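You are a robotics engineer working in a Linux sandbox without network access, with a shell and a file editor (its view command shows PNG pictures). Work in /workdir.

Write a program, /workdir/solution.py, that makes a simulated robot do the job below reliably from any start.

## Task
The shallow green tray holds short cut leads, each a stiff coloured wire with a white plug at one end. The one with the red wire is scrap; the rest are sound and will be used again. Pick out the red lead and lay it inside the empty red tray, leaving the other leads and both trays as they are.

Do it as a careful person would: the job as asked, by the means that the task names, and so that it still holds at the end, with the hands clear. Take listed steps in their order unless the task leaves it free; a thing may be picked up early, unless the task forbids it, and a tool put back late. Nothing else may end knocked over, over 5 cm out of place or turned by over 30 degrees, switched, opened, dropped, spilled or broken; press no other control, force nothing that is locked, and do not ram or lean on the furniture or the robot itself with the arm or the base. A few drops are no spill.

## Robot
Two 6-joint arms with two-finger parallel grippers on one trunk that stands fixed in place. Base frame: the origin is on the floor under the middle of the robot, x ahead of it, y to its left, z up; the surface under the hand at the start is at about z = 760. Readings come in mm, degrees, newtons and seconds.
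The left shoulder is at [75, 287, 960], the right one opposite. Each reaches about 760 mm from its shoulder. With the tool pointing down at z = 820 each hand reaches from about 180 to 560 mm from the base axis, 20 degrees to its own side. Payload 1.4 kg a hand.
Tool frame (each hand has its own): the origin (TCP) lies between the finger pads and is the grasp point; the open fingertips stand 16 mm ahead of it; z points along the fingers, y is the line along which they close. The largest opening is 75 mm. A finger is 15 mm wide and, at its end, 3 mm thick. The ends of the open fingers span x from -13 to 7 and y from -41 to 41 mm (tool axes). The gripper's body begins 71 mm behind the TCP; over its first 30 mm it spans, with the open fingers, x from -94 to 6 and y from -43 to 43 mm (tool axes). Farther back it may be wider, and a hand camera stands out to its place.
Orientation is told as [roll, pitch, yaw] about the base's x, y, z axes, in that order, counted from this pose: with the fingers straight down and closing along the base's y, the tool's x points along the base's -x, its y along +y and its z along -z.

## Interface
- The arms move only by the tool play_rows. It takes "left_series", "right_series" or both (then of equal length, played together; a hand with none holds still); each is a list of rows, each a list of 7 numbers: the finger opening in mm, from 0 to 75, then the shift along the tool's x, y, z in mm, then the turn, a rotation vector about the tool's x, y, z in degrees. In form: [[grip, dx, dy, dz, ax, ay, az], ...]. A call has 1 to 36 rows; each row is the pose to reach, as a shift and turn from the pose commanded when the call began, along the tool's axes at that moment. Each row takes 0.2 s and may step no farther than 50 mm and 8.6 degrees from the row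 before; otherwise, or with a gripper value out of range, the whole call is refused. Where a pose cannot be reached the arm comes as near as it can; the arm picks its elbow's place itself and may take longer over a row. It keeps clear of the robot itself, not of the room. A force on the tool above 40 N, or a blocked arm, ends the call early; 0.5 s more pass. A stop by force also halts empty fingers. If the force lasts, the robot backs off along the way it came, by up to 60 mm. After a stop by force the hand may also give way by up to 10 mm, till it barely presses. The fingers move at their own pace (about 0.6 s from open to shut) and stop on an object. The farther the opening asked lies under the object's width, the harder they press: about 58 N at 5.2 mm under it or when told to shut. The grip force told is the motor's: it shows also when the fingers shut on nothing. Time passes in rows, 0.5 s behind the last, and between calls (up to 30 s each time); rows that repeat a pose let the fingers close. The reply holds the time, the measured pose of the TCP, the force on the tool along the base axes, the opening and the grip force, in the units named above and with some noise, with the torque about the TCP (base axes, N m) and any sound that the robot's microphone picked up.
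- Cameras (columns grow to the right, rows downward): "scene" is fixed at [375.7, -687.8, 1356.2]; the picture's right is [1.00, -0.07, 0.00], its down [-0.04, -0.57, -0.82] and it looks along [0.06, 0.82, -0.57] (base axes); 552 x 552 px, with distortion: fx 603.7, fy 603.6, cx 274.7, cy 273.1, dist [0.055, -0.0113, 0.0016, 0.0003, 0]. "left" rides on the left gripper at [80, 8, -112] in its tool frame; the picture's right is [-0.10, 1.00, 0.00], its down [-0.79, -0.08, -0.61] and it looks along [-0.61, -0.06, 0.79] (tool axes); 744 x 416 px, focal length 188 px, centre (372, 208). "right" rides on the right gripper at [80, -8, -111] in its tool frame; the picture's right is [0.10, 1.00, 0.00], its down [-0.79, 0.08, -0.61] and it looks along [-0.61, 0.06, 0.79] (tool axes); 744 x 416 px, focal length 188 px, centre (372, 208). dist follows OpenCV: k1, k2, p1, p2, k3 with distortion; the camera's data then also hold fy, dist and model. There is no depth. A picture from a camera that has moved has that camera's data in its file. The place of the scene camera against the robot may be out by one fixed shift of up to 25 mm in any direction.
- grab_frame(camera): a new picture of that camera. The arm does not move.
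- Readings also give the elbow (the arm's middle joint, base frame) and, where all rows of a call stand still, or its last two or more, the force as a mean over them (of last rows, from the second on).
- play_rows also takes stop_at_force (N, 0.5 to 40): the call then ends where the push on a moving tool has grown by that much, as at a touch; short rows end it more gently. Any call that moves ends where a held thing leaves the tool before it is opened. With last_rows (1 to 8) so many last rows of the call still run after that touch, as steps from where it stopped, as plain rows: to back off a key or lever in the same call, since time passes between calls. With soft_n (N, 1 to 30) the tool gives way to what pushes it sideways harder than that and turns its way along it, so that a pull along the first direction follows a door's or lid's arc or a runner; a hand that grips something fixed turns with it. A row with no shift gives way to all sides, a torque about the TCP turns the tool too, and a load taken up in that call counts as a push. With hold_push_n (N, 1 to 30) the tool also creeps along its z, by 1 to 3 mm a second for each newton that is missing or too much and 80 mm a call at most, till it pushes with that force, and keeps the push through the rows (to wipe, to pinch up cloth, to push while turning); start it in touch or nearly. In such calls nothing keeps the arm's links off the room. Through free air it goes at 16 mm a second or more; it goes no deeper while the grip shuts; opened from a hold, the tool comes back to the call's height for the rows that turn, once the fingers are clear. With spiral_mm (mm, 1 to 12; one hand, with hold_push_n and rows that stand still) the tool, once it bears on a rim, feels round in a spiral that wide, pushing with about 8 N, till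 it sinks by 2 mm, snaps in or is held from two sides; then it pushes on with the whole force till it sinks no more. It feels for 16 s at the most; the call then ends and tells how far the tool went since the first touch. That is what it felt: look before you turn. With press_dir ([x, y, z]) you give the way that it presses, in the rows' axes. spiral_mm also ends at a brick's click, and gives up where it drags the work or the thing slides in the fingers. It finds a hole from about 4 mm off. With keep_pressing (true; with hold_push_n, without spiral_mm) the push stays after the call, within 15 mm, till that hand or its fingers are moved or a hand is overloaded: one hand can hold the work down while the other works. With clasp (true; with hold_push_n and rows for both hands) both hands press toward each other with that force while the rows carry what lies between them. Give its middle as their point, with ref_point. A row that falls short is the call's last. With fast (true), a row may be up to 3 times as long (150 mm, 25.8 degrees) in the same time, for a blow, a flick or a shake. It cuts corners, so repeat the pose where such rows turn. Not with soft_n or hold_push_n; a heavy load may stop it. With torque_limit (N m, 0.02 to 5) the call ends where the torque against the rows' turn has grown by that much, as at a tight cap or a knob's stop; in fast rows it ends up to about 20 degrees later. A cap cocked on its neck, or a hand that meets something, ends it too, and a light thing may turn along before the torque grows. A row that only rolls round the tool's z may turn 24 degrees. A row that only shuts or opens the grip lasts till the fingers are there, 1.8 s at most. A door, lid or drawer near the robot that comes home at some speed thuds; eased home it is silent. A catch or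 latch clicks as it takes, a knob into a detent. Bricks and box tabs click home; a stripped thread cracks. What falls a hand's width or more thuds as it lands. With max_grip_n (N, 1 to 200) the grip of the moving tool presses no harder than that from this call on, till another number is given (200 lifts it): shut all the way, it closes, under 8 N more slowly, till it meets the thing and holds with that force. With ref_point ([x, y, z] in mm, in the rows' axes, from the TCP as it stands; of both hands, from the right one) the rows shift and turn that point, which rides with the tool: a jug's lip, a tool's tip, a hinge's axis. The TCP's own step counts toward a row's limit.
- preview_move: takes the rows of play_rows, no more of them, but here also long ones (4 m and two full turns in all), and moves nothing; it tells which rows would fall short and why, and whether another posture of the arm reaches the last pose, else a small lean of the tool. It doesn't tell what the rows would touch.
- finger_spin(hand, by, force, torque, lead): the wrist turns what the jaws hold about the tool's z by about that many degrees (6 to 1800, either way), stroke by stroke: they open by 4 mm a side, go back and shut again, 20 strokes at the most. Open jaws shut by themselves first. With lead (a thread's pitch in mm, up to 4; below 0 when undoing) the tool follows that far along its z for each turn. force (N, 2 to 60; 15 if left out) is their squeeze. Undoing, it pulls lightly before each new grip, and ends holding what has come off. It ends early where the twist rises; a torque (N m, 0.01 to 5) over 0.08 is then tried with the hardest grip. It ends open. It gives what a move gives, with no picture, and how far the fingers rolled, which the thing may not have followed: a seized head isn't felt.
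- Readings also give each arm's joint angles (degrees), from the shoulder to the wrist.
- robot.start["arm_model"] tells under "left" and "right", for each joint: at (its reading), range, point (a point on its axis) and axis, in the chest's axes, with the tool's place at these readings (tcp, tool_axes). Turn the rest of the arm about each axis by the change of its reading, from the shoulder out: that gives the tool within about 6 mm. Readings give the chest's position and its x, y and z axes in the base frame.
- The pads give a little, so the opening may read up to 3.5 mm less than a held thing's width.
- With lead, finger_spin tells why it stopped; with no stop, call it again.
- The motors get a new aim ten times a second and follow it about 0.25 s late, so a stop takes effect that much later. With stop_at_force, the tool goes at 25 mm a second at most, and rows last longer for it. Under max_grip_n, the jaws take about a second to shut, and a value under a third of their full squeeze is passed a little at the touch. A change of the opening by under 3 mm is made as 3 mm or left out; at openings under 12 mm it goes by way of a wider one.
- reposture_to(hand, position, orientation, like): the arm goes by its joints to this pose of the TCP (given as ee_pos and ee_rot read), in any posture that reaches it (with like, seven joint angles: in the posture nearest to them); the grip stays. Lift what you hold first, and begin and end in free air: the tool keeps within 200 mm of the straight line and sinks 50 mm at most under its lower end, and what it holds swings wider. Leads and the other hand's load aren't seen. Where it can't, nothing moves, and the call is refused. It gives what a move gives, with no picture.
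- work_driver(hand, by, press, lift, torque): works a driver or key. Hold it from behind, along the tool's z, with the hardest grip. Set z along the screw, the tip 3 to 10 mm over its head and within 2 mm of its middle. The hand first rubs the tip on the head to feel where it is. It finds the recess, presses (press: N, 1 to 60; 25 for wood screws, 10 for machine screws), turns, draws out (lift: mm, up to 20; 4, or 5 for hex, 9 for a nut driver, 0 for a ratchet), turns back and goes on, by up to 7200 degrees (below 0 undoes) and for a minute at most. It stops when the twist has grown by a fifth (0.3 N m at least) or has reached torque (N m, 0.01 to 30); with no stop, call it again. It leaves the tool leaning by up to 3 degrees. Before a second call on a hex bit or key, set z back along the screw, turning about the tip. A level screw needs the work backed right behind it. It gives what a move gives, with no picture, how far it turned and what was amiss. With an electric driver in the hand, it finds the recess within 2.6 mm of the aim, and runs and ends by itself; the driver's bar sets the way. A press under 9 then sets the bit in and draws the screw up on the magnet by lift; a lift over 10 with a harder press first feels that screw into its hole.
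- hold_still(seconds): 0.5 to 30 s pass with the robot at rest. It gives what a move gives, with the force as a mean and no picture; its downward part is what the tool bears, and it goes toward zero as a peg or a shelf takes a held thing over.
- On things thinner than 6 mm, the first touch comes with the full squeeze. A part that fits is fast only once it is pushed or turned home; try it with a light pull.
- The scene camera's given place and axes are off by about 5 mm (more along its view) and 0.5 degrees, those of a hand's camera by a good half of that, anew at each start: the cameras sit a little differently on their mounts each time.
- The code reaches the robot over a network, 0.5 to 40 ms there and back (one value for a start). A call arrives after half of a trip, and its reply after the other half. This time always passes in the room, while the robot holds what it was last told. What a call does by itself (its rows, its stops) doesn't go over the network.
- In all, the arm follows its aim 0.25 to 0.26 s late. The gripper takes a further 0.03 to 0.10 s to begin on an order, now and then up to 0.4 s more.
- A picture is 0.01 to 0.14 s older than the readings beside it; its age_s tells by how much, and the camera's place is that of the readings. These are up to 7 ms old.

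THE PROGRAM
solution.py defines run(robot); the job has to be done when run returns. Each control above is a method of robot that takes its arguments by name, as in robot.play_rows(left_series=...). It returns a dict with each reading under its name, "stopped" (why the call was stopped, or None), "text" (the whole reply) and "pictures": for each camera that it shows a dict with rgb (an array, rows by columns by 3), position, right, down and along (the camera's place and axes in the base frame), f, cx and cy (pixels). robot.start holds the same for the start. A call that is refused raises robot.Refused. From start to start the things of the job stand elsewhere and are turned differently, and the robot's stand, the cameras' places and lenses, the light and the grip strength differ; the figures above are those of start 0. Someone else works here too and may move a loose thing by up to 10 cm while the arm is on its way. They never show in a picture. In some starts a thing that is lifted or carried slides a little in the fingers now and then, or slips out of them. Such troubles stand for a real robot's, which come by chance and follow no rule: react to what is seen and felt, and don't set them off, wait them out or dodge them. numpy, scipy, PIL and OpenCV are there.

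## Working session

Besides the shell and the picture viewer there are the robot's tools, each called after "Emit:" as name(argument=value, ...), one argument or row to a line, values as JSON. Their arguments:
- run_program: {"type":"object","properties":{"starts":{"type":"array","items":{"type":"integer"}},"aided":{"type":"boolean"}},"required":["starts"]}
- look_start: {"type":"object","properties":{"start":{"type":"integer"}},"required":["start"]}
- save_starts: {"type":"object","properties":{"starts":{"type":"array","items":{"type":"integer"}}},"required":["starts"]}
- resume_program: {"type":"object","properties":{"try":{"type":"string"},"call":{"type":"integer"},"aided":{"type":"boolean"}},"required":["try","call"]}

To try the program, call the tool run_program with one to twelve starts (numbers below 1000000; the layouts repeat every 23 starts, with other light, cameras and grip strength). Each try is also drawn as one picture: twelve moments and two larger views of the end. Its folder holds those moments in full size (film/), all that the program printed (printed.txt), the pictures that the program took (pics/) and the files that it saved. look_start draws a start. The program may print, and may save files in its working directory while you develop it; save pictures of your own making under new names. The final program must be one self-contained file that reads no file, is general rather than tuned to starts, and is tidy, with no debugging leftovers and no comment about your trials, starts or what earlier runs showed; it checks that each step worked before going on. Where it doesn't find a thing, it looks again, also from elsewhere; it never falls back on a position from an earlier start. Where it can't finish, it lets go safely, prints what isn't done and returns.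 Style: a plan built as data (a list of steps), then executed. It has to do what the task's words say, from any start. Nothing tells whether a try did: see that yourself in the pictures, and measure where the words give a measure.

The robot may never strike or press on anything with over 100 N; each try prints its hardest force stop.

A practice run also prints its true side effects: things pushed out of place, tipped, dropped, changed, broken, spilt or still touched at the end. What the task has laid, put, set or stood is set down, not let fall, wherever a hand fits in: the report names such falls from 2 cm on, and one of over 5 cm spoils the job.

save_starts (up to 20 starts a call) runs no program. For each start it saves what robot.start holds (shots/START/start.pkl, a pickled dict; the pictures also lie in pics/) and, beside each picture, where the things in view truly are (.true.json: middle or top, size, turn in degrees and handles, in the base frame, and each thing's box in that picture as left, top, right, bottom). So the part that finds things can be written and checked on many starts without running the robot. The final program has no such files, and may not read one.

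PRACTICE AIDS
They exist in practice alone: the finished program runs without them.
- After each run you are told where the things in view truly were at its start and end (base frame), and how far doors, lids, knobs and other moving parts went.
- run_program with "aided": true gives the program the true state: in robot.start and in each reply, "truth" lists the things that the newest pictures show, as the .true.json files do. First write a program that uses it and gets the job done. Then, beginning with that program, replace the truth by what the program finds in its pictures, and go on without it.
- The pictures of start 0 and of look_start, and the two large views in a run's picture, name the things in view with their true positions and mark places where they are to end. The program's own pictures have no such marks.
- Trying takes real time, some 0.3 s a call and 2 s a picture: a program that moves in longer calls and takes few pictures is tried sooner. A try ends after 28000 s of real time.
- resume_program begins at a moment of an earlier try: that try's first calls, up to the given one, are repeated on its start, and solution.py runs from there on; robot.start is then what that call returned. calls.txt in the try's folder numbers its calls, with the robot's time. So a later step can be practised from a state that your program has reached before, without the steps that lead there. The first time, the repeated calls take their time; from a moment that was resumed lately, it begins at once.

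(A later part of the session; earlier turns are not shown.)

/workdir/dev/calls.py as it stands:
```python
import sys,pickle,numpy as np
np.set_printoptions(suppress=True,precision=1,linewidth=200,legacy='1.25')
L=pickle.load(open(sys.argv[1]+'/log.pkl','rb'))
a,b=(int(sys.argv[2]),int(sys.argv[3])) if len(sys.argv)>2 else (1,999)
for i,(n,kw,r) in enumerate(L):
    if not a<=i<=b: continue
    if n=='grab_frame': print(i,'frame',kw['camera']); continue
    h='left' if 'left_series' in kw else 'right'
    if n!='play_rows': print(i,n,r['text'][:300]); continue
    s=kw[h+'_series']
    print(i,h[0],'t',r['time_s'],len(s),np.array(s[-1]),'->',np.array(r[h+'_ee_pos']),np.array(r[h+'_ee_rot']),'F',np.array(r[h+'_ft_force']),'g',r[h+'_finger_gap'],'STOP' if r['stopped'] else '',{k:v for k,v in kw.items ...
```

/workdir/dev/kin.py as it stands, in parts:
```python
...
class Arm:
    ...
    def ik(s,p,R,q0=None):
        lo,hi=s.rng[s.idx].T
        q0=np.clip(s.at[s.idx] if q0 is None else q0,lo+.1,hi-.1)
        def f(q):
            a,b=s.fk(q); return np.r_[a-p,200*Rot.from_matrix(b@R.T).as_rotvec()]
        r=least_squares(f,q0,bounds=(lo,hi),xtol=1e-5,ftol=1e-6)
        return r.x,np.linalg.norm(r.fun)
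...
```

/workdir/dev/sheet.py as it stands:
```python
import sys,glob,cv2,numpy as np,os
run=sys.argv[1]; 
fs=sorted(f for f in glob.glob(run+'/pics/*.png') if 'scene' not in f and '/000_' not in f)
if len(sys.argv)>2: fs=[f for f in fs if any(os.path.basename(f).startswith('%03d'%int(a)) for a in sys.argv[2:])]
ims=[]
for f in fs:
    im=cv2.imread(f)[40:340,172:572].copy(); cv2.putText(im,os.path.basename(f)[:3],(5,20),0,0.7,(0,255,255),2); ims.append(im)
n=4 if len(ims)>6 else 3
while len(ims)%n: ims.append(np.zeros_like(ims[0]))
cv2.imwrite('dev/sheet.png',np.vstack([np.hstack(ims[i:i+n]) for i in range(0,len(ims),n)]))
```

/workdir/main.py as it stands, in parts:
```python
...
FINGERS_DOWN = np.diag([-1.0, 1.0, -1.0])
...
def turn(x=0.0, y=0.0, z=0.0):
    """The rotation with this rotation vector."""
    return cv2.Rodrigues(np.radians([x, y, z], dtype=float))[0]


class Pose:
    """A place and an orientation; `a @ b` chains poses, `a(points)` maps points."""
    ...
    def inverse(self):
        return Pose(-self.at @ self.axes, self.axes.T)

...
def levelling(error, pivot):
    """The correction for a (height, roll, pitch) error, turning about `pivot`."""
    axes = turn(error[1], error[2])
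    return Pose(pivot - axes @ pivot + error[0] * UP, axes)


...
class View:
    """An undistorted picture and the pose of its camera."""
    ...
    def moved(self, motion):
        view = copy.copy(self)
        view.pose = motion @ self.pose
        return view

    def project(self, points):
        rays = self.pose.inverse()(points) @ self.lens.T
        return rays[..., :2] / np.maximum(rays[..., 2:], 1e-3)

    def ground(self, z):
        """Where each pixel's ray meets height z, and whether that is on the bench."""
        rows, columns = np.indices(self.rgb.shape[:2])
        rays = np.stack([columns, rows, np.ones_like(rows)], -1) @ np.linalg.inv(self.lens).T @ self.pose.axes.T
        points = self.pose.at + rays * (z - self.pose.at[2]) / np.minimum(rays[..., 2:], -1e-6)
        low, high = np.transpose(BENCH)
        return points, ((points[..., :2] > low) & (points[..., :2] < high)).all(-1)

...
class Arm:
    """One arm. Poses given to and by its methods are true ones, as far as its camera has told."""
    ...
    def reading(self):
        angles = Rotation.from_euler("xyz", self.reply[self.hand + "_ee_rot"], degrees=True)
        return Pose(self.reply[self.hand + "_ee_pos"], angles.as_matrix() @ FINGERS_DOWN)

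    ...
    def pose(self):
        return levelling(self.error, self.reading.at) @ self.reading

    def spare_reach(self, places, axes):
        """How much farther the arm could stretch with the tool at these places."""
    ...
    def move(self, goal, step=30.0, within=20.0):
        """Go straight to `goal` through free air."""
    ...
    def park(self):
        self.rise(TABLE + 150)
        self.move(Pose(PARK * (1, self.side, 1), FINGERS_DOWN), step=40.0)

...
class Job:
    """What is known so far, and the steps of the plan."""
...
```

```bash
cd /workdir && cut -c1-170 runs/006_start14/trace.txt | grep -v "^scene .* tray" | head -34; python3 dev/calls.py runs/006_start14 12 28; echo; cut -c1-170 runs/006_start8/trace.txt | tail -22; cut -c1-150 runs/006_start10/trace.txt | grep -E "choose|placing|red tray \(|lower"
```

```text
-- find the red lead and the red tray 0.0
scene lead (array([439., -19., 772.]), 0)
-- choose an arm and move the other aside 0.0
choose right 42 -50.7
-- look at the lead from above 4.1
hand green tray (array([449., -12., 760.]), 89, array([-6.2,  1. , -3.6]), 0.66)
  lead [416.3 -11.8 772. ] -1.0 miss [ 23.7  -7.  120.8]
  mount [[ 6.1  2.6 -5.1]]
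choose right 42 -36.7
-- line the fingers up with the plug 6.4
hand green tray (array([486., -11., 760.]), 179, array([ 7.8,  1.6, -3.6]), 0.57)
  lead [430.3 -10.2 772. ] -1.2 miss [-16.6  -2.9  74.2]
hand green tray (array([487., -12., 760.]), 179, array([ 8. ,  1.4, -3.7]), 0.55)
  lead [431.6 -11.3 772. ] -1.5 miss [-7.2 -2.  53.8]
hand green tray (array([487., -12., 760.]), 178, array([ 8.5,  1.5, -3.7]), 0.52)
  lead [431.1 -10.7 772. ] -1.3 miss [ 3.7  2.4 32.3]
-- take the plug 13.3
  lower [-2.9 -2.4 -0.5] [-1.1, -1.1, 1.0]
hand green tray (array([485., -12., 760.]), -2, array([ 8. ,  1.6, -3.9]), 0.42)
  at grasp [-1.6 -4.3 -1. ] 0.49
  gap 17.4 30.6
-- lift the lead out 18.8
-- carry it over the red tray 21.5
  placing -31.5 [636. -54. 773.] [16.  0. 10.]
hand red tray (array([706.,  -8., 760.]), 89, array([10.1,  0.3, -4.3]), 0.57)
Could not carry it over the red tray: the red tray is out of reach.
  ! call 22 right hand out of reach, approached as far as the arm can: row 12 (row 12: joint 4 at its end (1 is at the shoulder); short by 22.0 mm and 2.0 degrees)
-- find the red lead and the red tray 32.2
scene lead (array([432.,  45., 772.]), 1)
-- choose an arm and move the other aside 32.2
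choose left 42 -63.6
-- look at the lead from above 34.9
hand green tray (array([476., -10., 760.]), 0, array([-8.3,  2.7,  3. ]), 0.63)
  lead [651.6 329.9 768. ] 22.7 miss [-312.9 -174.   122.2]
12 frame right
13 r t 18.8 4 [0. 0. 0. 0. 0. 0. 0.] -> [423.6 -12.3 775.6] [ -2.1 -38.3   0. ] F [-0.9 -0.6  2.2] g 17.4  {'max_grip_n': 35.0}
14 r t 20.6 6 [  0.  -45.7   1.9 -50.4   0.    0.2  -0. ] -> [423.3 -12.7 829. ] [ -3.9 -36.7   1.1] F [-0.9 -0.7 -1.6] g 17.4  
15 r t 21.5 2 [  0.   -9.8   1.8 -10.9  -1.1  -1.4   0.9] -> [425.5  -9.3 844.8] [ -2.  -37.9   0.1] F [-0.5  0.  -1.1] g 17.4  
16 frame right
17 r t 24.4 11 [   0.  -130.8  -53.5  118.6  -18.8    1.3   -6.2] -> [601.5 -65.7 844.9] [ 13.1 -38.4   6.7] F [-5.6 -2.1  0. ] g 17.4  
18 frame right
19 frame right
20 r t 26.7 4 [33.  0.  0.  0.  0.  0.  0.] -> [602.6 -64.7 845.6] [ 13.3 -38.4   6.8] F [-5.6 -1.9  0. ] g 33.3  
21 r t 28.3 5 [ 33.  -36.8   9.  -38.9   0.    0.    0. ] -> [605.5 -64.7 883.3] [ 12.7 -36.8   7.3] F [ 3.5  0.9 -0.2] g 33.3  
22 r t 31.2 13 [  33.   194.9 -151.6 -378.7   14.5   40.1   11.6] -> [ 299.5 -325.  1028.6] [0.9 0.8 0.4] F [6.2 0.6 2.7] g 33.3  
23 r t 32.2 2 [ 33.   30.7 -15.1  16.6   1.1   3.5   0.4] -> [ 264.8 -340.7 1015.2] [0.1 4.4 0.2] F [0.3 1.  1.5] g 33.3  
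24 frame scene
25 r t 34.9 2 [33.  -5.2  0.6  5.3  0.3 -0.1  0.2] -> [ 267.8 -340.6 1012.8] [-0.3  3.9 -0.1] F [-0.4 -0.1  1.4] g 33.3  
26 l t 38.0 13 [  75.  -157.8 -295.5  108.4    0.   -42.7   -0.5] -> [424.8  46.6 911.1] [  0.1 -42.3   0.1] F [-2.3  3.2 -1.2] g 75.0  
27 frame left
28 l t 44.9 26 [  33.  -123.9  277.4  199.4  -12.6   -2.1  -18.9] -> [652.6 321.3 851.8] [ -6.  -44.6  26.8] F [-5.3  0.  -0.9] g 33.3  

  lower [ 0.7  1.7 -1.1] [0.3, 0.2, 3.3]
hand green tray (array([497., 132., 760.]), 178, array([-6.3, -0.9,  1.8]), 0.47)
  at grasp [-3.8  3.  -1.4] 0.49
  gap 17.2 32.2
-- lift the lead out 16.3
-- carry it over the red tray 19.0
  placing -44.7 [712. 184. 773.] [  0.   0. -10.]
hand red tray (array([765., 148., 760.]), 99, array([-6.1, -1.9,  2.8]), 0.61)
  placing -42.3 [714. 189. 773.] [  0.   0. -10.]
hand red tray (array([765., 149., 760.]), 99, array([-6.9, -2. ,  2.8]), 0.6)
  placing -43.2 [715. 190. 773.] [  0.   0. -10.]
-- set it down 25.6
  lower [3.  2.2 5.7] [-1.8, -0.7, 1.4]
  lower [6.1 1.3 0.8] [7.9, -0.1, 1.5]
hand red tray (array([765., 156., 760.]), 98, array([-6.3, -1.8,  2.4]), 0.48)
-- let go 30.2
-- check that it lies in the red tray 34.9
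hand red tray (array([765., 146., 760.]), 98, array([-7.5, -1.8,  2.9]), 0.62)
hand red tray (array([763., 141., 760.]), 98, array([-7.3, -1.7,  2. ]), 0.61)
scene red tray (array([778., 151., 760.]), 99, array([-2.6,  0. ,  0.1]), 0.69)
scene green tray (array([517., 141., 760.]), 179, array([-2.7,  0. ,  0.1]), 0.65)
Done: the red lead lies in the red tray.
scene red tray (array([772.,  67., 760.]), 106, array([-8.2,  0. , -0. ]), 0.67)
-- choose an arm and move the other aside 0.0
choose left 42 0
choose left 42 0
  lower [-0.4  1.7 -0. ] [-0.1, -0.4, 1.9]
scene red tray (array([772.,  66., 760.]), 106, array([-7.9, -0. , -0.1]), 0.67)
-- choose an arm and move the other aside 24.8
choose left 42 0
choose left 42 -55.2
  lower [ 5.4 -4.3  9.9] [-2.2, 2.9, 4.9]
  lower [ 6.7 -5.1  9.3] [-1.5, 2.8, 7.7]
  lower [ 7.2 -4.7  8.8] [-1.1, 1.4, 11.1]
  placing -47.4 [693.  96. 774.] [  0.  -4. -10.]
hand red tray (array([741.,  69., 760.]), 102, array([-2.7, -2.4,  1.5]), 0.56)
  placing -39.5 [693. 104. 774.] [  0.  -4. -10.]
hand red tray (array([741.,  71., 760.]), 102, array([-2.5, -2.4,  1.5]), 0.56)
  placing -39.1 [693. 105. 774.] [  0.  -4. -10.]
  lower [3.  3.  5.6] [1.3, -0.1, 1.5]
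  lower [1.5 1.5 0.1] [-7.3, 2.8, 1.0]
hand red tray (array([740.,  68., 760.]), 102, array([-3.6, -2.3,  1.7]), 0.57)
hand red tray (array([737.,  60., 760.]), 101, array([-3.4, -1.4,  0.9]), 0.59)
scene red tray (array([772.,  66., 760.]), 106, array([-7.9, -0. , -0.1]), 0.67)
```

View /workdir/runs/006_start14/film.png

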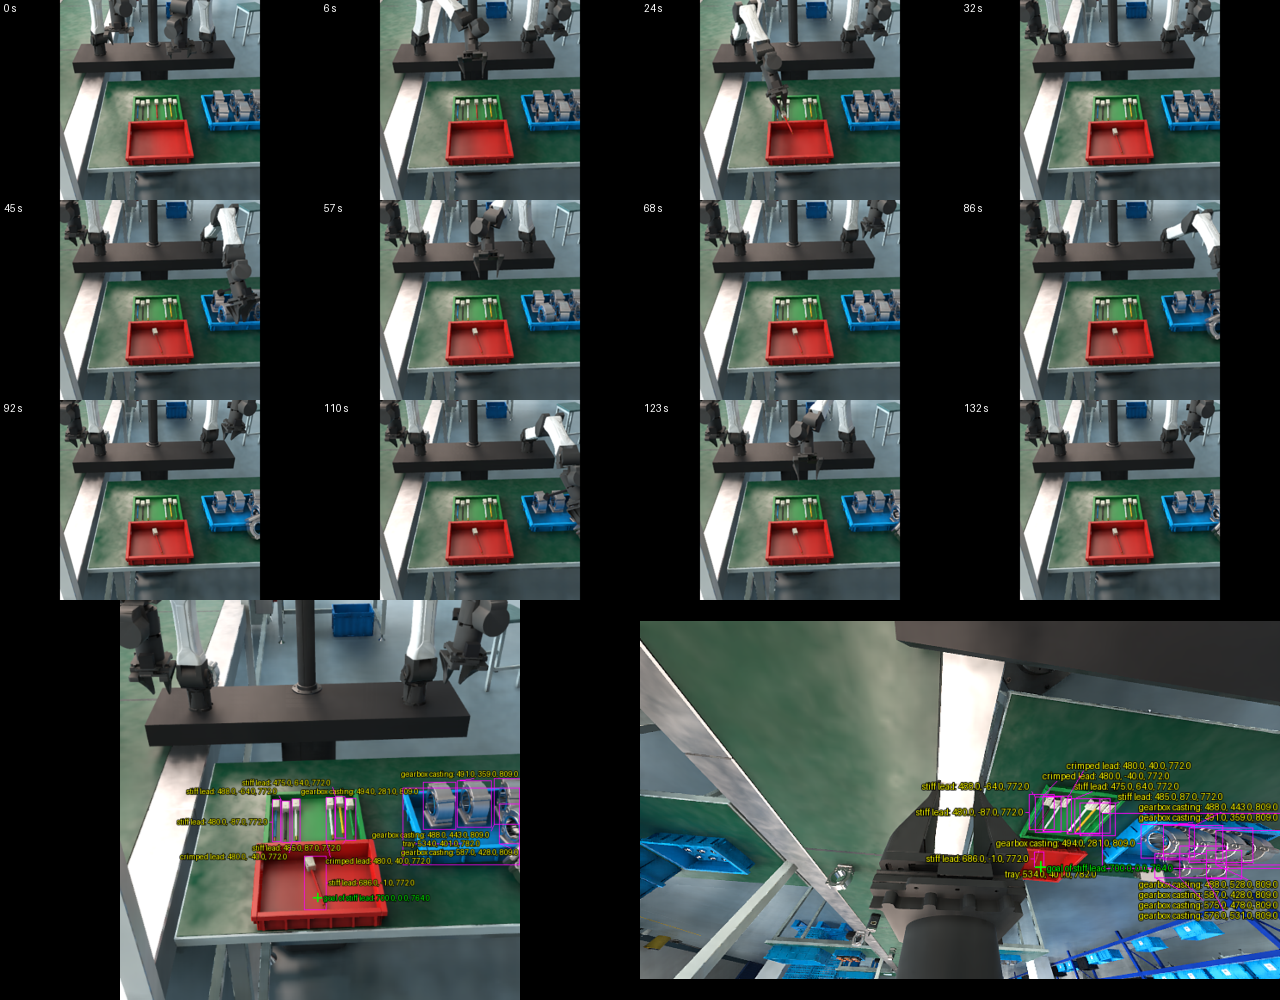

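```bash
cd /workdir && cat > dev/explore_reach.py <<'E'

def run(robot):
    import pickle
    job = Job(robot); L, R = job.arms
    L.grip = R.grip = 33.0
    R.park()
    L.move(Pose((400, 120, 900), turn(y=-25) @ FINGERS_DOWN))
    out = []
    def rows(poses):
        rr = []
        for p in poses:
            way = L.reading.inverse() @ p
            rr.append([33.0, *way.at.tolist(), *Rotation.from_matrix(way.axes).as_rotvec(degrees=True).tolist()])
        return rr
    for tilt in (10, 20, 28, 35, 42):
        for y in (-100, -50, 0, 50, 100, 170):
            for z in (782, 850):
                xs = np.arange(400, 199, -10)
                r = robot.preview_move(left_series=rows([Pose((x, y, z), turn(y=-tilt) @ FINGERS_DOWN) for x in xs]))
                out.append(("near", tilt, 0, y, z, xs, dict(r)))
    for tilt, roll in ((20, 0), (32, 0), (42, 0), (42, -15), (50, 0), (42, 15)):
        for y in (0, 100, 200):
            for z in (782, 850):
                xs = np.arange(520, 800, 10)
                r = robot.preview_move(left_series=rows([Pose((x, y, z), turn(x=roll) @ turn(y=-tilt) @ FINGERS_DOWN) for x in xs]))
                out.append(("far", tilt, roll, y, z, xs, dict(r)))
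    pickle.dump((dict(robot.start), L.reply, out), open("reach.pkl", "wb"))
    print({k: str(v)[:700] for k, v in out[-1][-1].items()})
E
cat main.py dev/explore_reach.py > solution.py
```

```text
(no output)
```

Emit:
run_program(
  starts=[0],
  aided=true,
)

```text
start 0: the program ran to its end; ended at 5 s after 98 calls; force stops 0; side effects: none; picture: runs/007_start0/film.png
truly, at the start (base frame, mm): stiff lead middle [450.0, -59.0, 772.0], turned 0.0 degrees; red reject tray top [670.0, -59.0, 764.0], turned 90.0 degrees; stiff lead middle [450.0, -146.0, 772.0], turned 0.0 degrees; stiff lead middle [458.0, -123.0, 772.0], turned 0.0 degrees; crimped lead middle [450.0, -99.0, 772.0], turned 0.0 degrees; stiff lead middle [455.0, 28.0, 772.0], turned 0.0 degrees; stiff lead middle [445.0, 5.0, 772.0], turned 0.0 degrees; crimped lead middle [450.0, -19.0, 772.0], turned 0.0 degrees; gearbox casting middle [456.0, 215.0, 809.0], turned 87.0 degrees; crimped lead tray middle [450.0, -59.0, 770.0], turned 0.0 degrees; gearbox casting middle [457.0, 300.0, 809.0], turned 93.0 degrees; gearbox casting middle [546.0, 212.0, 809.0], turned 84.0 degrees; gearbox casting middle [544.0, 299.0, 809.0], turned 85.0 degrees; gearbox casting middle [455.0, 384.0, 809.0], turned 86.0 degrees; tray middle [500.0, 341.0, 782.0], turned 90.0 degrees
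truly, at the end (base frame, mm): stiff lead middle [450.0, -59.0, 772.0], turned 0.0 degrees; red reject tray top [670.0, -59.0, 764.0], turned 90.0 degrees; gearbox casting middle [456.0, 215.0, 809.0], turned 87.0 degrees; stiff lead middle [455.0, 28.0, 772.0], turned 0.0 degrees; stiff lead middle [445.0, 5.0, 772.0], turned 0.0 degrees; crimped lead middle [450.0, -19.0, 772.0], turned 0.0 degrees; gearbox casting middle [546.0, 212.0, 809.0], turned 84.0 degrees; gearbox casting middle [457.0, 300.0, 809.0], turned 93.0 degrees; crimped lead tray middle [450.0, -59.0, 770.0], turned 0.0 degrees; gearbox casting middle [544.0, 299.0, 809.0], turned 85.0 degrees; crimped lead middle [450.0, -99.0, 772.0], turned 0.0 degrees; tray middle [500.0, 341.0, 782.0], turned 90.0 degrees; stiff lead middle [458.0, -123.0, 772.0], turned 0.0 degrees; gearbox casting middle [455.0, 384.0, 809.0], turned 86.0 degrees; stiff lead middle [450.0, -146.0, 772.0], turned 0.0 degrees; gearbox casting middle [546.0, 383.0, 809.0], turned 90.0 degrees
{'stopped': 'None', 'text': 'left hand would fall short: row 19, 20, 21, 22, 23, 24, 25, 26, 27, 28 (row 19: the arm is stretched; short by 4.0 mm and 0.0 degrees; no clear posture reaches the last pose from here)', 'left hand would fall short': 'row 19, 20, 21, 22, 23, 24, 25, 26, 27, 28 (row 19: the arm is stretched; short by 4.0 mm and 0.0 degrees; no clear posture reaches the last pose from here)', 'truth': "[{'name': 'stiff lead', 'centre': [450.0, -59.0, 772.0], 'size': [140.0, 18.0, 16.0], 'yaw': 0.0, 'tilt': 0, 'foot_top_z': [764.0, 780.0]}, {'name': 'red reject tray', 'top': [670.0, -59.0, 764.0], 'size': [216.0, 176.0], 'yaw': 90.0}, {'name': 'gearbox casting', 'centre': [456.0, 215.0, 809.0], 'size': [50.0, 80.0, 90.0], 'yaw':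 87.0, 'tilt': 0, 'foot_top_z': [764.0, 854.0]}, {'name': 'stiff lead', 'centre': [455.0, 28.0, 772.0], 'size': [140.0, 18.0, 16.0], 'yaw': 0.0, 'tilt': 0, 'foot_top_z': [764.0, 780.0]}, {'name': 'stiff lead', 'centre': [445.0, 5.0, 772.0], 'size': [140.0, 18.0, 16.0], 'yaw': 0.0, 'tilt': 0, 'foot_top_z': [764.0, 780.0]}, {'name': 'crimped lead', 'centre': [450.0, -1", 'pictures': '{}'}
```

```bash
cd /workdir && cat > dev/t8.py <<'E'
import pickle,sys,re; sys.path.insert(0,'.'); sys.path.insert(0,'dev')
from main import *
import kin
np.set_printoptions(suppress=True,precision=0,linewidth=200,legacy='1.25')
st,rep,out=pickle.load(open('runs/007_start0/reach.pkl','rb'))
class F: start=st
A=Arm(F,'left'); K=kin.Arm(st['arm_model']['left'],np.array(st['chest position']))
print(K.rng.tolist(), K.pt.round().tolist(), A.base,A.shoulder_out,A.length,A.wrist_link,A.wrist)
for kind,tilt,roll,y,z,xs,r in out:
    t=r['text']; m=re.search(r'\(row (\d+): ([^;]*); short by ([\d.]+)',t)
    if not m:
        if kind=='far': print(kind,tilt,roll,y,z,t[:60])
        continue
    k=int(m.group(1))-1; x=xs[k]; ax=turn(x=roll)@turn(y=-tilt)@FINGERS_DOWN
    q,e=K.ik(np.array([x,y,z]),ax)
    print(kind,tilt,roll,y,z,'x',x,m.group(2)[-14:],m.group(3),'spare %.0f'%A.spare_reach(np.array([x,y,z]),ax),*([q,'%.0f'%e] if kind=='near' else []))
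E
python3 dev/t8.py
```

```text
[[-148.0, 173.0], [-88.0, 118.0], [0.0, 0.0], [2.0, 175.0], [-88.0, 88.0], [2.0, 178.0], [-118.0, 118.0]] [[60.0, 300.0, 919.0], [75.0, 287.0, 960.0], [75.0, 287.0, 960.0], [117.0, 249.0, 1218.0], [303.0, 84.0, 1260.0], [333.0, 58.0, 1187.0], [303.0, 84.0, 1151.0]] [ 60. 300. 960.] 19.97248106770915 516.2259380368358 73.95930000000018 [ -44.   -0. -166.]
near 10 0 -100 850 x 400 m this posture 7.0 spare -7 [48. 75. 14. 84. 97. 48.] 5
near 20 0 -100 782 x 290 e robot's body 9.0 spare 90 [ 62.  48.  82.  40. 108.  60.] 0
near 20 0 -50 782 x 290 e robot's body 9.0 spare 134 [ 58.  39.  98.  32. 107.  57.] 0
near 20 0 0 782 x 290 e robot's body 7.0 spare 176 [ 54.  32. 111.  25. 106.  53.] 0
near 20 0 50 782 x 290 e robot's body 8.0 spare 217 [ 49.  25. 123.  19. 105.  48.] 0
near 20 0 100 782 x 290 e robot's body 7.0 spare 254 [ 43.  18. 133.  14. 103.  41.] 0
near 20 0 170 782 x 290 e robot's body 6.0 spare 298 [ 31.  11. 144.   8. 100.  30.] 0
near 28 0 -100 782 x 300 e robot's body 11.0 spare 101 [ 63.  46.  87.  34. 115.  60.] 0
near 28 0 -50 782 x 300 e robot's body 11.0 spare 146 [ 60.  37. 102.  25. 114.  57.] 0
near 28 0 0 782 x 300 e robot's body 11.0 spare 190 [ 56.  30. 116.  18. 113.  53.] 0
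near 28 0 50 782 x 300 e robot's body 12.0 spare 233 [ 51.  23. 127.  11. 111.  48.] 0
near 28 0 100 782 x 300 e robot's body 11.0 spare 272 [ 45.  17. 137.   5. 109.  41.] 0
near 28 0 170 782 x 300 e robot's body 12.0 spare 319 [ 33.   9. 149.  -2. 105.  30.] 0
near 35 0 -100 782 x 310 e robot's body 7.0 spare 111 [ 64.  45.  90.  28. 121.  60.] 0
near 35 0 -50 782 x 310 e robot's body 7.0 spare 157 [ 61.  37. 106.  19. 120.  56.] 0
near 35 0 0 782 x 310 e robot's body 8.0 spare 202 [ 58.  29. 119.  11. 119.  52.] 0
near 35 0 50 782 x 310 e robot's body 7.0 spare 246 [ 53.  23. 131.   4. 117.  47.] 0
near 35 0 100 782 x 310 e robot's body 9.0 spare 287 [ 46.  16. 141.  -3. 115.  41.] 0
near 35 0 170 782 x 310 e robot's body 8.0 spare 336 [ 34.   9. 153. -12. 109.  29.] 0
near 42 0 -100 782 x 310 e robot's body 11.0 spare 123 [ 67.  44.  95.  22. 128.  60.] 0
near 42 0 -50 782 x 310 e robot's body 11.0 spare 171 [ 64.  36. 110.  12. 127.  57.] 0
near 42 0 0 782 x 310 e robot's body 11.0 spare 218 [ 60.  29. 123.   4. 126.  52.] 0
near 42 0 50 782 x 310 e robot's body 11.0 spare 263 [ 56.  22. 135.  -4. 123.  47.] 0
near 42 0 100 782 x 310 e robot's body 12.0 spare 306 [ 49.  16. 146. -13. 121.  41.] 0
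near 42 0 170 782 x 310 e robot's body 12.0 spare 360 [ 37.   9. 159. -23. 114.  29.] 0
near 42 0 170 850 x 220 e robot's body 6.0 spare 367 [ 58. -26. 160.  20. 125.  50.] 0
far 20 0 0 782 x 550 m this posture 9.0 spare -7
far 20 0 0 850 x 530 m this posture 4.0 spare -4
far 20 0 100 782 x 600 m this posture 6.0 spare -5
far 20 0 100 850 x 590 m this posture 9.0 spare -8
far 20 0 200 782 x 630 m this posture 8.0 spare -6
far 20 0 200 850 x 620 m this posture 11.0 spare -9
far 32 0 0 782 x 600 m is stretched 7.0 spare -5
far 32 0 0 850 x 590 m is stretched 11.0 spare -8
far 32 0 100 782 x 650 m is stretched 6.0 spare -4
far 32 0 100 850 x 640 m is stretched 8.0 spare -6
far 32 0 200 782 x 680 m is stretched 6.0 spare -5
far 32 0 200 850 x 670 m is stretched 7.0 spare -6
far 42 0 0 782 x 640 m is stretched 6.0 spare -4
far 42 0 0 850 x 630 m is stretched 7.0 spare -4
far 42 0 100 782 x 690 m is stretched 5.0 spare -3
far 42 0 100 850 x 680 m is stretched 4.0 spare -3
far 42 0 200 782 x 720 m is stretched 6.0 spare -5
far 42 0 200 850 x 710 m is stretched 6.0 spare -4
far 42 -15 0 782 x 670 m is stretched 6.0 spare -5
far 42 -15 0 850 x 660 m is stretched 5.0 spare -4
far 42 -15 100 782 x 710 m is stretched 8.0 spare -6
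far 42 -15 100 850 x 700 m is stretched 5.0 spare -4
far 42 -15 200 782 x 730 m is stretched 9.0 spare -7
far 42 -15 200 850 x 720 m is stretched 6.0 spare -5
far 50 0 0 782 x 670 m is stretched 5.0 spare -3
far 50 0 0 850 x 670 m is stretched 12.0 spare -10
far 50 0 100 782 x 720 m is stretched 4.0 spare -4
far 50 0 100 850 x 720 m is stretched 12.0 spare -10
far 50 0 200 782 x 750 m is stretched 7.0 spare -7
far 50 0 200 850 x 740 m is stretched 4.0 spare -3
far 42 15 0 782 x 610 m is stretched 11.0 spare -8
far 42 15 0 850 x 600 m is stretched 12.0 spare -9
far 42 15 100 782 x 670 m is stretched 4.0 spare -3
far 42 15 100 850 x 660 m is stretched 5.0 spare -3
far 42 15 200 782 x 710 m is stretched 7.0 spare -5
far 42 15 200 850 x 700 m is stretched 4.0 spare -3
```

```bash
cd /workdir && python3 - <<'E'
import json,numpy as np
for s in range(23):
    T=json.load(open(f'shots/{s}/pics/000_scene.true.json'))['things']
    rd=[t for t in T if t['name']=='red reject tray'][0]; c=T[0]['centre']; b=[t for t in T if t['name']=='tray']
    print(s,c[:2],rd['top'][:2],rd['yaw'],'rel',np.subtract(rd['top'],c)[:2],b and (np.subtract(b[0]['centre'],c)[:2].tolist(),b[0]['size']), end=' | ' if s%2==0 else '\n')
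E
echo; cut -c1-170 runs/006_start5/trace.txt | head -12;  python3 dev/calls.py runs/006_start5 1 13; cut -c1-170 runs/006_start10/trace.txt | sed -n 22,40p
```

```text
0 [450.0, -59.0] [670.0, -59.0] 90.0 rel [220.   0.] ([50.0, 400.0], [380.0, 210.0, 45.0]) | 1 [364.0, 50.0] [673.0, 66.0] 48.0 rel [309.  16.] ([50.0, 400.0], [380.0, 210.0, 45.0])
2 [368.0, 0.0] [642.0, -21.0] -5.0 rel [274. -21.] ([50.0, 400.0], [380.0, 210.0, 45.0]) | 3 [450.0, -161.0] [677.0, -186.0] -89.0 rel [227. -25.] ([50.0, 400.0], [380.0, 210.0, 45.0])
4 [450.0, 199.0] [670.0, 199.0] 90.0 rel [220.   0.] ([50.0, 400.0], [380.0, 210.0, 45.0]) | 5 [319.0, 0.0] [590.0, -32.0] -95.0 rel [271. -32.] ([50.0, 400.0], [380.0, 210.0, 45.0])
6 [450.0, 47.0] [721.0, 11.0] 90.0 rel [271. -36.] ([50.0, 400.0], [380.0, 210.0, 45.0]) | 7 [400.0, 114.0] [615.0, 96.0] 91.0 rel [215. -18.] ([50.0, 400.0], [380.0, 210.0, 45.0])
8 [500.0, 139.0] [765.0, 151.0] 100.0 rel [265.  12.] [] | 9 [450.0, 82.0] [666.0, 104.0] 90.0 rel [216.  22.] ([50.0, 400.0], [380.0, 210.0, 45.0])
10 [457.0, 50.0] [743.0, 72.0] 106.0 rel [286.  22.] ([50.0, 400.0], [380.0, 210.0, 45.0]) | 11 [450.0, 71.0] [705.0, 92.0] 174.0 rel [255.  21.] ([50.0, 400.0], [380.0, 210.0, 45.0])
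12 [450.0, 89.0] [670.0, 89.0] 90.0 rel [220.   0.] ([50.0, 400.0], [380.0, 210.0, 45.0]) | 13 [400.0, 53.0] [636.0, 40.0] -91.0 rel [236. -13.] ([50.0, 400.0], [380.0, 210.0, 45.0])
14 [480.0, 0.0] [700.0, 0.0] 90.0 rel [220.   0.] ([50.0, 400.0], [380.0, 210.0, 45.0]) | 15 [450.0, 120.0] [706.0, 128.0] -176.0 rel [256.   8.] ([50.0, 400.0], [380.0, 210.0, 45.0])
16 [349.0, -50.0] [613.0, -74.0] -57.0 rel [264. -24.] ([50.0, 400.0], [380.0, 210.0, 45.0]) | 17 [450.0, 196.0] [711.0, 212.0] -77.0 rel [261.  16.] []
18 [450.0, -102.0] [670.0, -102.0] 90.0 rel [220.   0.] ([50.0, 400.0], [380.0, 210.0, 45.0]) | 19 [450.0, -23.0] [683.0, -54.0] 0.0 rel [233. -31.] ([50.0, 400.0], [380.0, 210.0, 45.0])
20 [400.0, -16.0] [648.0, -59.0] -97.0 rel [248. -43.] ([50.0, 400.0], [380.0, 210.0, 45.0]) | 21 [400.0, -31.0] [667.0, -25.0] 95.0 rel [267.   6.] ([50.0, 400.0], [380.0, 210.0, 45.0])
22 [400.0, -4.0] [654.0, -43.0] -74.0 rel [254. -39.] ([50.0, 400.0], [380.0, 210.0, 45.0]) | 
-- find the red lead and the red tray 0.0
scene red tray (array([582., -49., 760.]), 86, array([-2.8,  0. , -0. ]), 0.67)
scene green tray (array([312., -19., 760.]), 0, array([-2.8,  0. , -0. ]), 0.66)
scene lead (array([258., -18., 772.]), 0)
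-- choose an arm and move the other aside 0.0
choose right 24 -8.4
-- look at the lead from above 3.8
hand green tray (array([311.,  16., 760.]), 176, array([-8.6, -6.8,  0.8]), 0.54)
  lead [256.   19.2 772. ] -4.3 miss [  6.4 -37.8 116.4]
  mount [[ 4.7  1.2 -1.2]]
choose right 24 -8.3
-- line the fingers up with the plug 5.5
1 frame scene
2 l t 3.8 7 [ 75.   32.  197.5 -59.7  -0.4  -0.1   0. ] -> [ 266.3  339.6 1015.9] [0.3 0.7 0.2] F [ 1.  -1.5 -0.6] g 75.0  
3 r t 5.5 6 [ 75.   -1.6  72.8  98.6   0.7 -23.8  -0.7] -> [259.4 -19.  910.5] [  0.7 -23.9   0.1] F [ 0.5 -1.2  1.8] g 75.0  
4 frame right
5 r t 8.2 6 [33.  23.4 44.1 46.5 -3.8 -0.6  6.8] -> [256.1  27.  858. ] [  7.3 -24.5  -7.2] F [0.  0.4 1.8] g 33.3  
6 frame right
7 r t 10.2 4 [33.  19.8 -6.  30.4 -0.9  0.9  0.1] -> [251.1  25.  821.9] [  8.3 -23.9  -7.4] F [0.3 1.1 0.9] g 33.3  
8 frame right
9 r t 11.9 2 [33.  -1.4 -4.2  0.3  0.1  0.3 -0.1] -> [250.4  20.  817.8] [  7.8 -23.5  -7.2] F [-0.7 -1.4  1.3] g 33.3  
10 frame right
11 r t 16.2 36 [  33.  -312.4  464.9   97.6  -17.9   -0.2  -39.4] -> [393.6 184.9 858.8] [  8.4 -26.1   8.7] F [-2.7 -3.9  0.4] g 33.3  
12 r t 16.9 25 [  33.  -240.8  224.1  117.7  -10.8    0.5  -24.7] -> [392.8 185.2 856.3] [  8.2 -26.    8.9] F [-1.3 -3.8  0.8] g 33.3  
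13 r t 17.6 25 [  33.  -243.4  223.2  114.8  -10.9    0.3  -24.5] -> [390.9 186.4 856.9] [  8.1 -25.9   9.1] F [-1.5 -1.8  1. ] g 33.3  
-- lift the lead out 16.3
-- carry it over the red tray 18.9
Could not carry it over the red tray: the red tray is out of reach.
-- find the red lead and the red tray 24.8
scene red tray (array([772.,  66., 760.]), 106, array([-7.9, -0. , -0.1]), 0.67)
scene green tray (array([487.,  44., 760.]), 180, array([-7.9, -0. , -0.1]), 0.65)
scene lead (array([434.,  25., 772.]), 4)
-- choose an arm and move the other aside 24.8
choose left 42 0
-- look at the lead from above 27.3
hand green tray (array([457.,  46., 760.]), 176, array([-1.3, -2.2, -0.1]), 0.65)
  lead [407.   29.7 772. ] 0.1 miss [ 24.4  -2.  117.9]
  mount [[ 0.5 -1.   1.6]
 [ 1.3 -0.4  0.8]]
choose left 42 -55.2
-- line the fingers up with the plug 30.6
hand green tray (array([455.,  45., 760.]), 177, array([-1.4, -2.1,  0. ]), 0.6)
  lead [408.4  28.8 772. ] 0.5 miss [ 1.5  1.  62.3]
hand green tray (array([455.,  46., 760.]), 177, array([-1.3, -2.1, -0.1]), 0.53)
```

```bash
cd /workdir && cut -c1-170 runs/006_start5/trace.txt | sed -n 13,22p; python3 dev/sheet.py runs/006_start5
```

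```text
hand green tray (array([306.,  17., 760.]), 176, array([-10.7,  -7.5,   0.3]), 0.54)
  lead [250.6  20.8 772. ] -3.9 miss [ 5.2  6.6 61.8]
hand green tray None
  lead [252.3  20.7 772. ] -3.9 miss [-1.3  4.2 25.7]
hand green tray None
  lead [607.8 461.  768. ] 39.2 miss [-555.6 -115.6   25.6]
  ! call 11 right hand out of reach, approached as far as the arm can: row 14 (row 14: the arm can't take that pose from this posture; short by 9.0 mm and 1.0 degrees)
  ! call 12 right hand out of reach, approached as far as the arm can: row 1 (row 1: the arm can't take that pose from this posture; short by 13.0 mm and 1.0 degrees)
  ! call 13 right hand out of reach, approached as far as the arm can: row 1 (row 1: the arm can't take that pose from this posture; short by 15.0 mm and 1.0 degrees)
Could not line the fingers up with the plug: the right arm fell short of its goal.
```

View /workdir/dev/sheet.png

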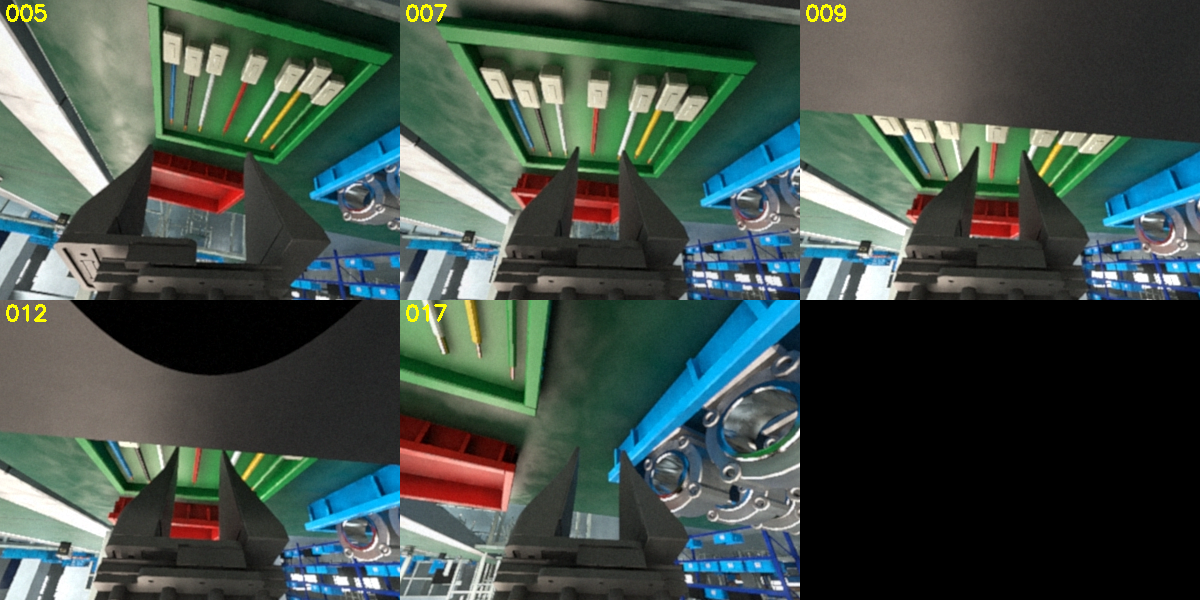

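```bash
cd /workdir && cat > dev/t9.py <<'E'
import pickle,sys,re; sys.path.insert(0,'.'); sys.path.insert(0,'dev')
from main import *
np.set_printoptions(suppress=True,precision=1,linewidth=200,legacy='1.25')
d=pickle.load(open('shots/14/start.pkl','rb')); v=View(d['pictures']['scene'])
L=pickle.load(open('runs/006_start5/log.pkl','rb'))
for i in (4,6,8,10):
    w=View(L[i][2]['pictures']['right']); 
    piv=np.array(L[i-1][2]['right_ee_pos']); w=w.moved(levelling(np.array([-10.,-7.3,0.5]),piv))
    im=w.rgb; col=372
    g=cv2.GaussianBlur(im,(0,0),1)[:,col]
    pts=w.ground(760)[0][:,col]
    prof=np.abs(np.diff(g,axis=0)).sum(1); ks=[k for k in range(2,200) if prof[k]>14 and prof[k]==prof[k-2:k+3].max()][:3]
    print(i,w.pose.at,[(k,round(float((pts[k,0]-w.pose.at[0])/(w.pose.at[2]-760)),3)) for k in ks])
print({tuple(pickle.load(open(f'shots/{s}/start.pkl','rb'))['chest position']) for s in range(40)})
E
python3 dev/t9.py; python3 - <<'E'
import cv2
im=cv2.imread('/workdir/runs/006_start5/pics/000_scene.png'); a=cv2.imread('/workdir/runs/006_start5/pics/013_scene.png') 
import glob; print(sorted(glob.glob('/workdir/runs/006_start5/film/*'))[:14])
E
```

```text
4 [143.2 -21.1 971.6] [(3, 0.248), (6, 0.256), (26, 0.313)]
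6 [137.5  27.  915.6] [(38, 0.372), (83, 0.552), (97, 0.624)]
8 [133.4  23.6 880.7] [(19, 0.303), (165, 1.158), (169, 1.206)]
10 [133.2  19.1 877.6] [(114, 0.702), (187, 1.442)]
{(-0.1, -0.1, 959.9), (0.0, -0.1, 959.7), (-0.0, 0.1, 960.0), (-0.0, -0.0, 959.9), (0.1, 0.0, 960.1), (-0.1, -0.0, 960.0), (-0.1, -0.0, 960.1), (0.0, 0.1, 960.1), (-0.3, 0.1, 960.0), (-0.1, 0.0, 960.2), (0.1, -0.0, 959.9), (-0.2, -0.0, 959.9), (-0.1, 0.0, 959.9), (0.0, 0.1, 959.9), (0.2, -0.2, 960.0), (-0.1, 0.1, 960.2), (0.0, -0.1, 960.0), (-0.0, 0.2, 960.1), (0.0, -0.1, 960.1), (-0.2, -0.1, 960.1), (0.0, -0.1, 960.2), (-0.1, -0.1, 960.0), (-0.2, -0.1, 960.2), (0.0, -0.1, 959.8), (0.1, -0.1, 960.0), (0.0, 0.0, 960.0), (-0.0, -0.1, 959.9), (-0.1, -0.3, 960.0)}
['/workdir/runs/006_start5/film/00_0s.png', '/workdir/runs/006_start5/film/01_0s.png', '/workdir/runs/006_start5/film/02_0s.png', '/workdir/runs/006_start5/film/03_0s.png', '/workdir/runs/006_start5/film/04_6s.png', '/workdir/runs/006_start5/film/05_6s.png', '/workdir/runs/006_start5/film/06_12s.png', '/workdir/runs/006_start5/film/07_12s.png', '/workdir/runs/006_start5/film/08_18s.png', '/workdir/runs/006_start5/film/09_18s.png', '/workdir/runs/006_start5/film/10_22s.png', '/workdir/runs/006_start5/film/11_22s.png'][ WARN:0@0.017] global loadsave.cpp:275 findDecoder imread_('/workdir/runs/006_start5/pics/013_scene.png'): can't open/read file: check file path/integrity
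```

View /workdir/runs/006_start5/film.png

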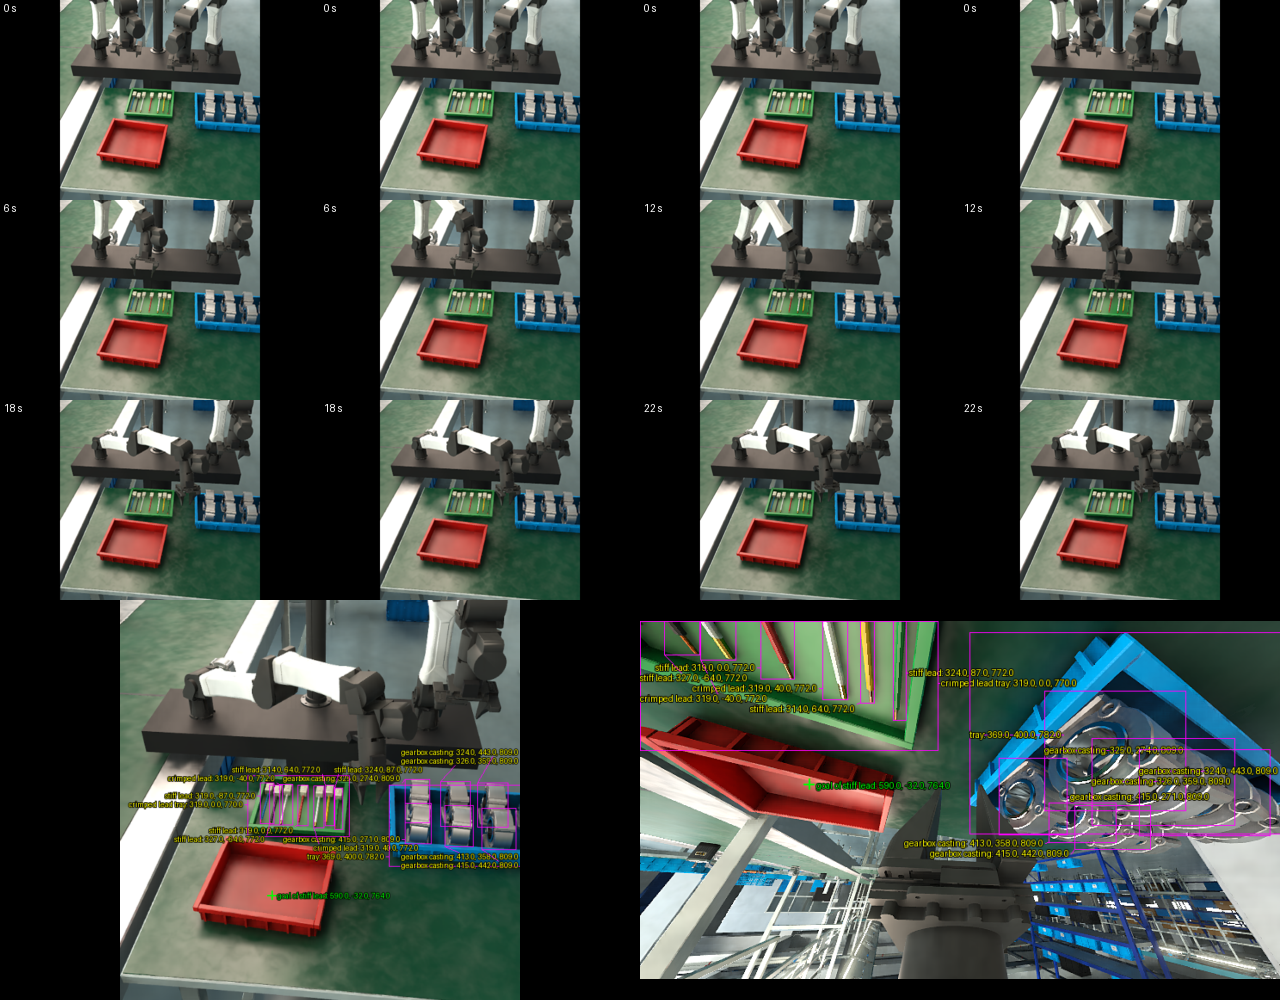

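```bash
cd /workdir && cat > dev/t10.py <<'E'
import pickle,sys,re,glob; sys.path.insert(0,'.')
from main import *
ims=[]
for run,c in (('005_start0',(684,-85)),('006_start6',(735,32)),('006_start8',(777,193)),('006_start10',(744,106)),('006_start14',(686,-1))):
    L=pickle.load(open(f'runs/{run}/log.pkl','rb'))
    fr=[(i,kw['camera'],r['pictures'][kw['camera']]) for i,(n,kw,r) in enumerate(L) if n=='grab_frame']
    sc=[f for f in fr if f[1]=='scene'][-1]; hd=[f for f in fr if f[1]!='scene']
    pick=[sc,hd[-2],hd[-1]] if 'start14' not in run else [sc,[f for f in fr if f[0]==27][0],hd[-1]]
    row=[]
    for i,cam,p in pick:
        v=View(p); u=v.project(np.array([*c,772.])); h=60
        im=cv2.getRectSubPix(v.rgb,(2*h,2*h),tuple(map(float,u)))
        row.append(cv2.resize(im,None,fx=2.5,fy=2.5,interpolation=cv2.INTER_CUBIC))
    ims.append(np.vstack(row))
cv2.imwrite('dev/sheet.png',np.clip(np.hstack(ims),0,255).astype(np.uint8)[...,::-1])
E
python3 dev/t10.py
```

```text
(no output)
```

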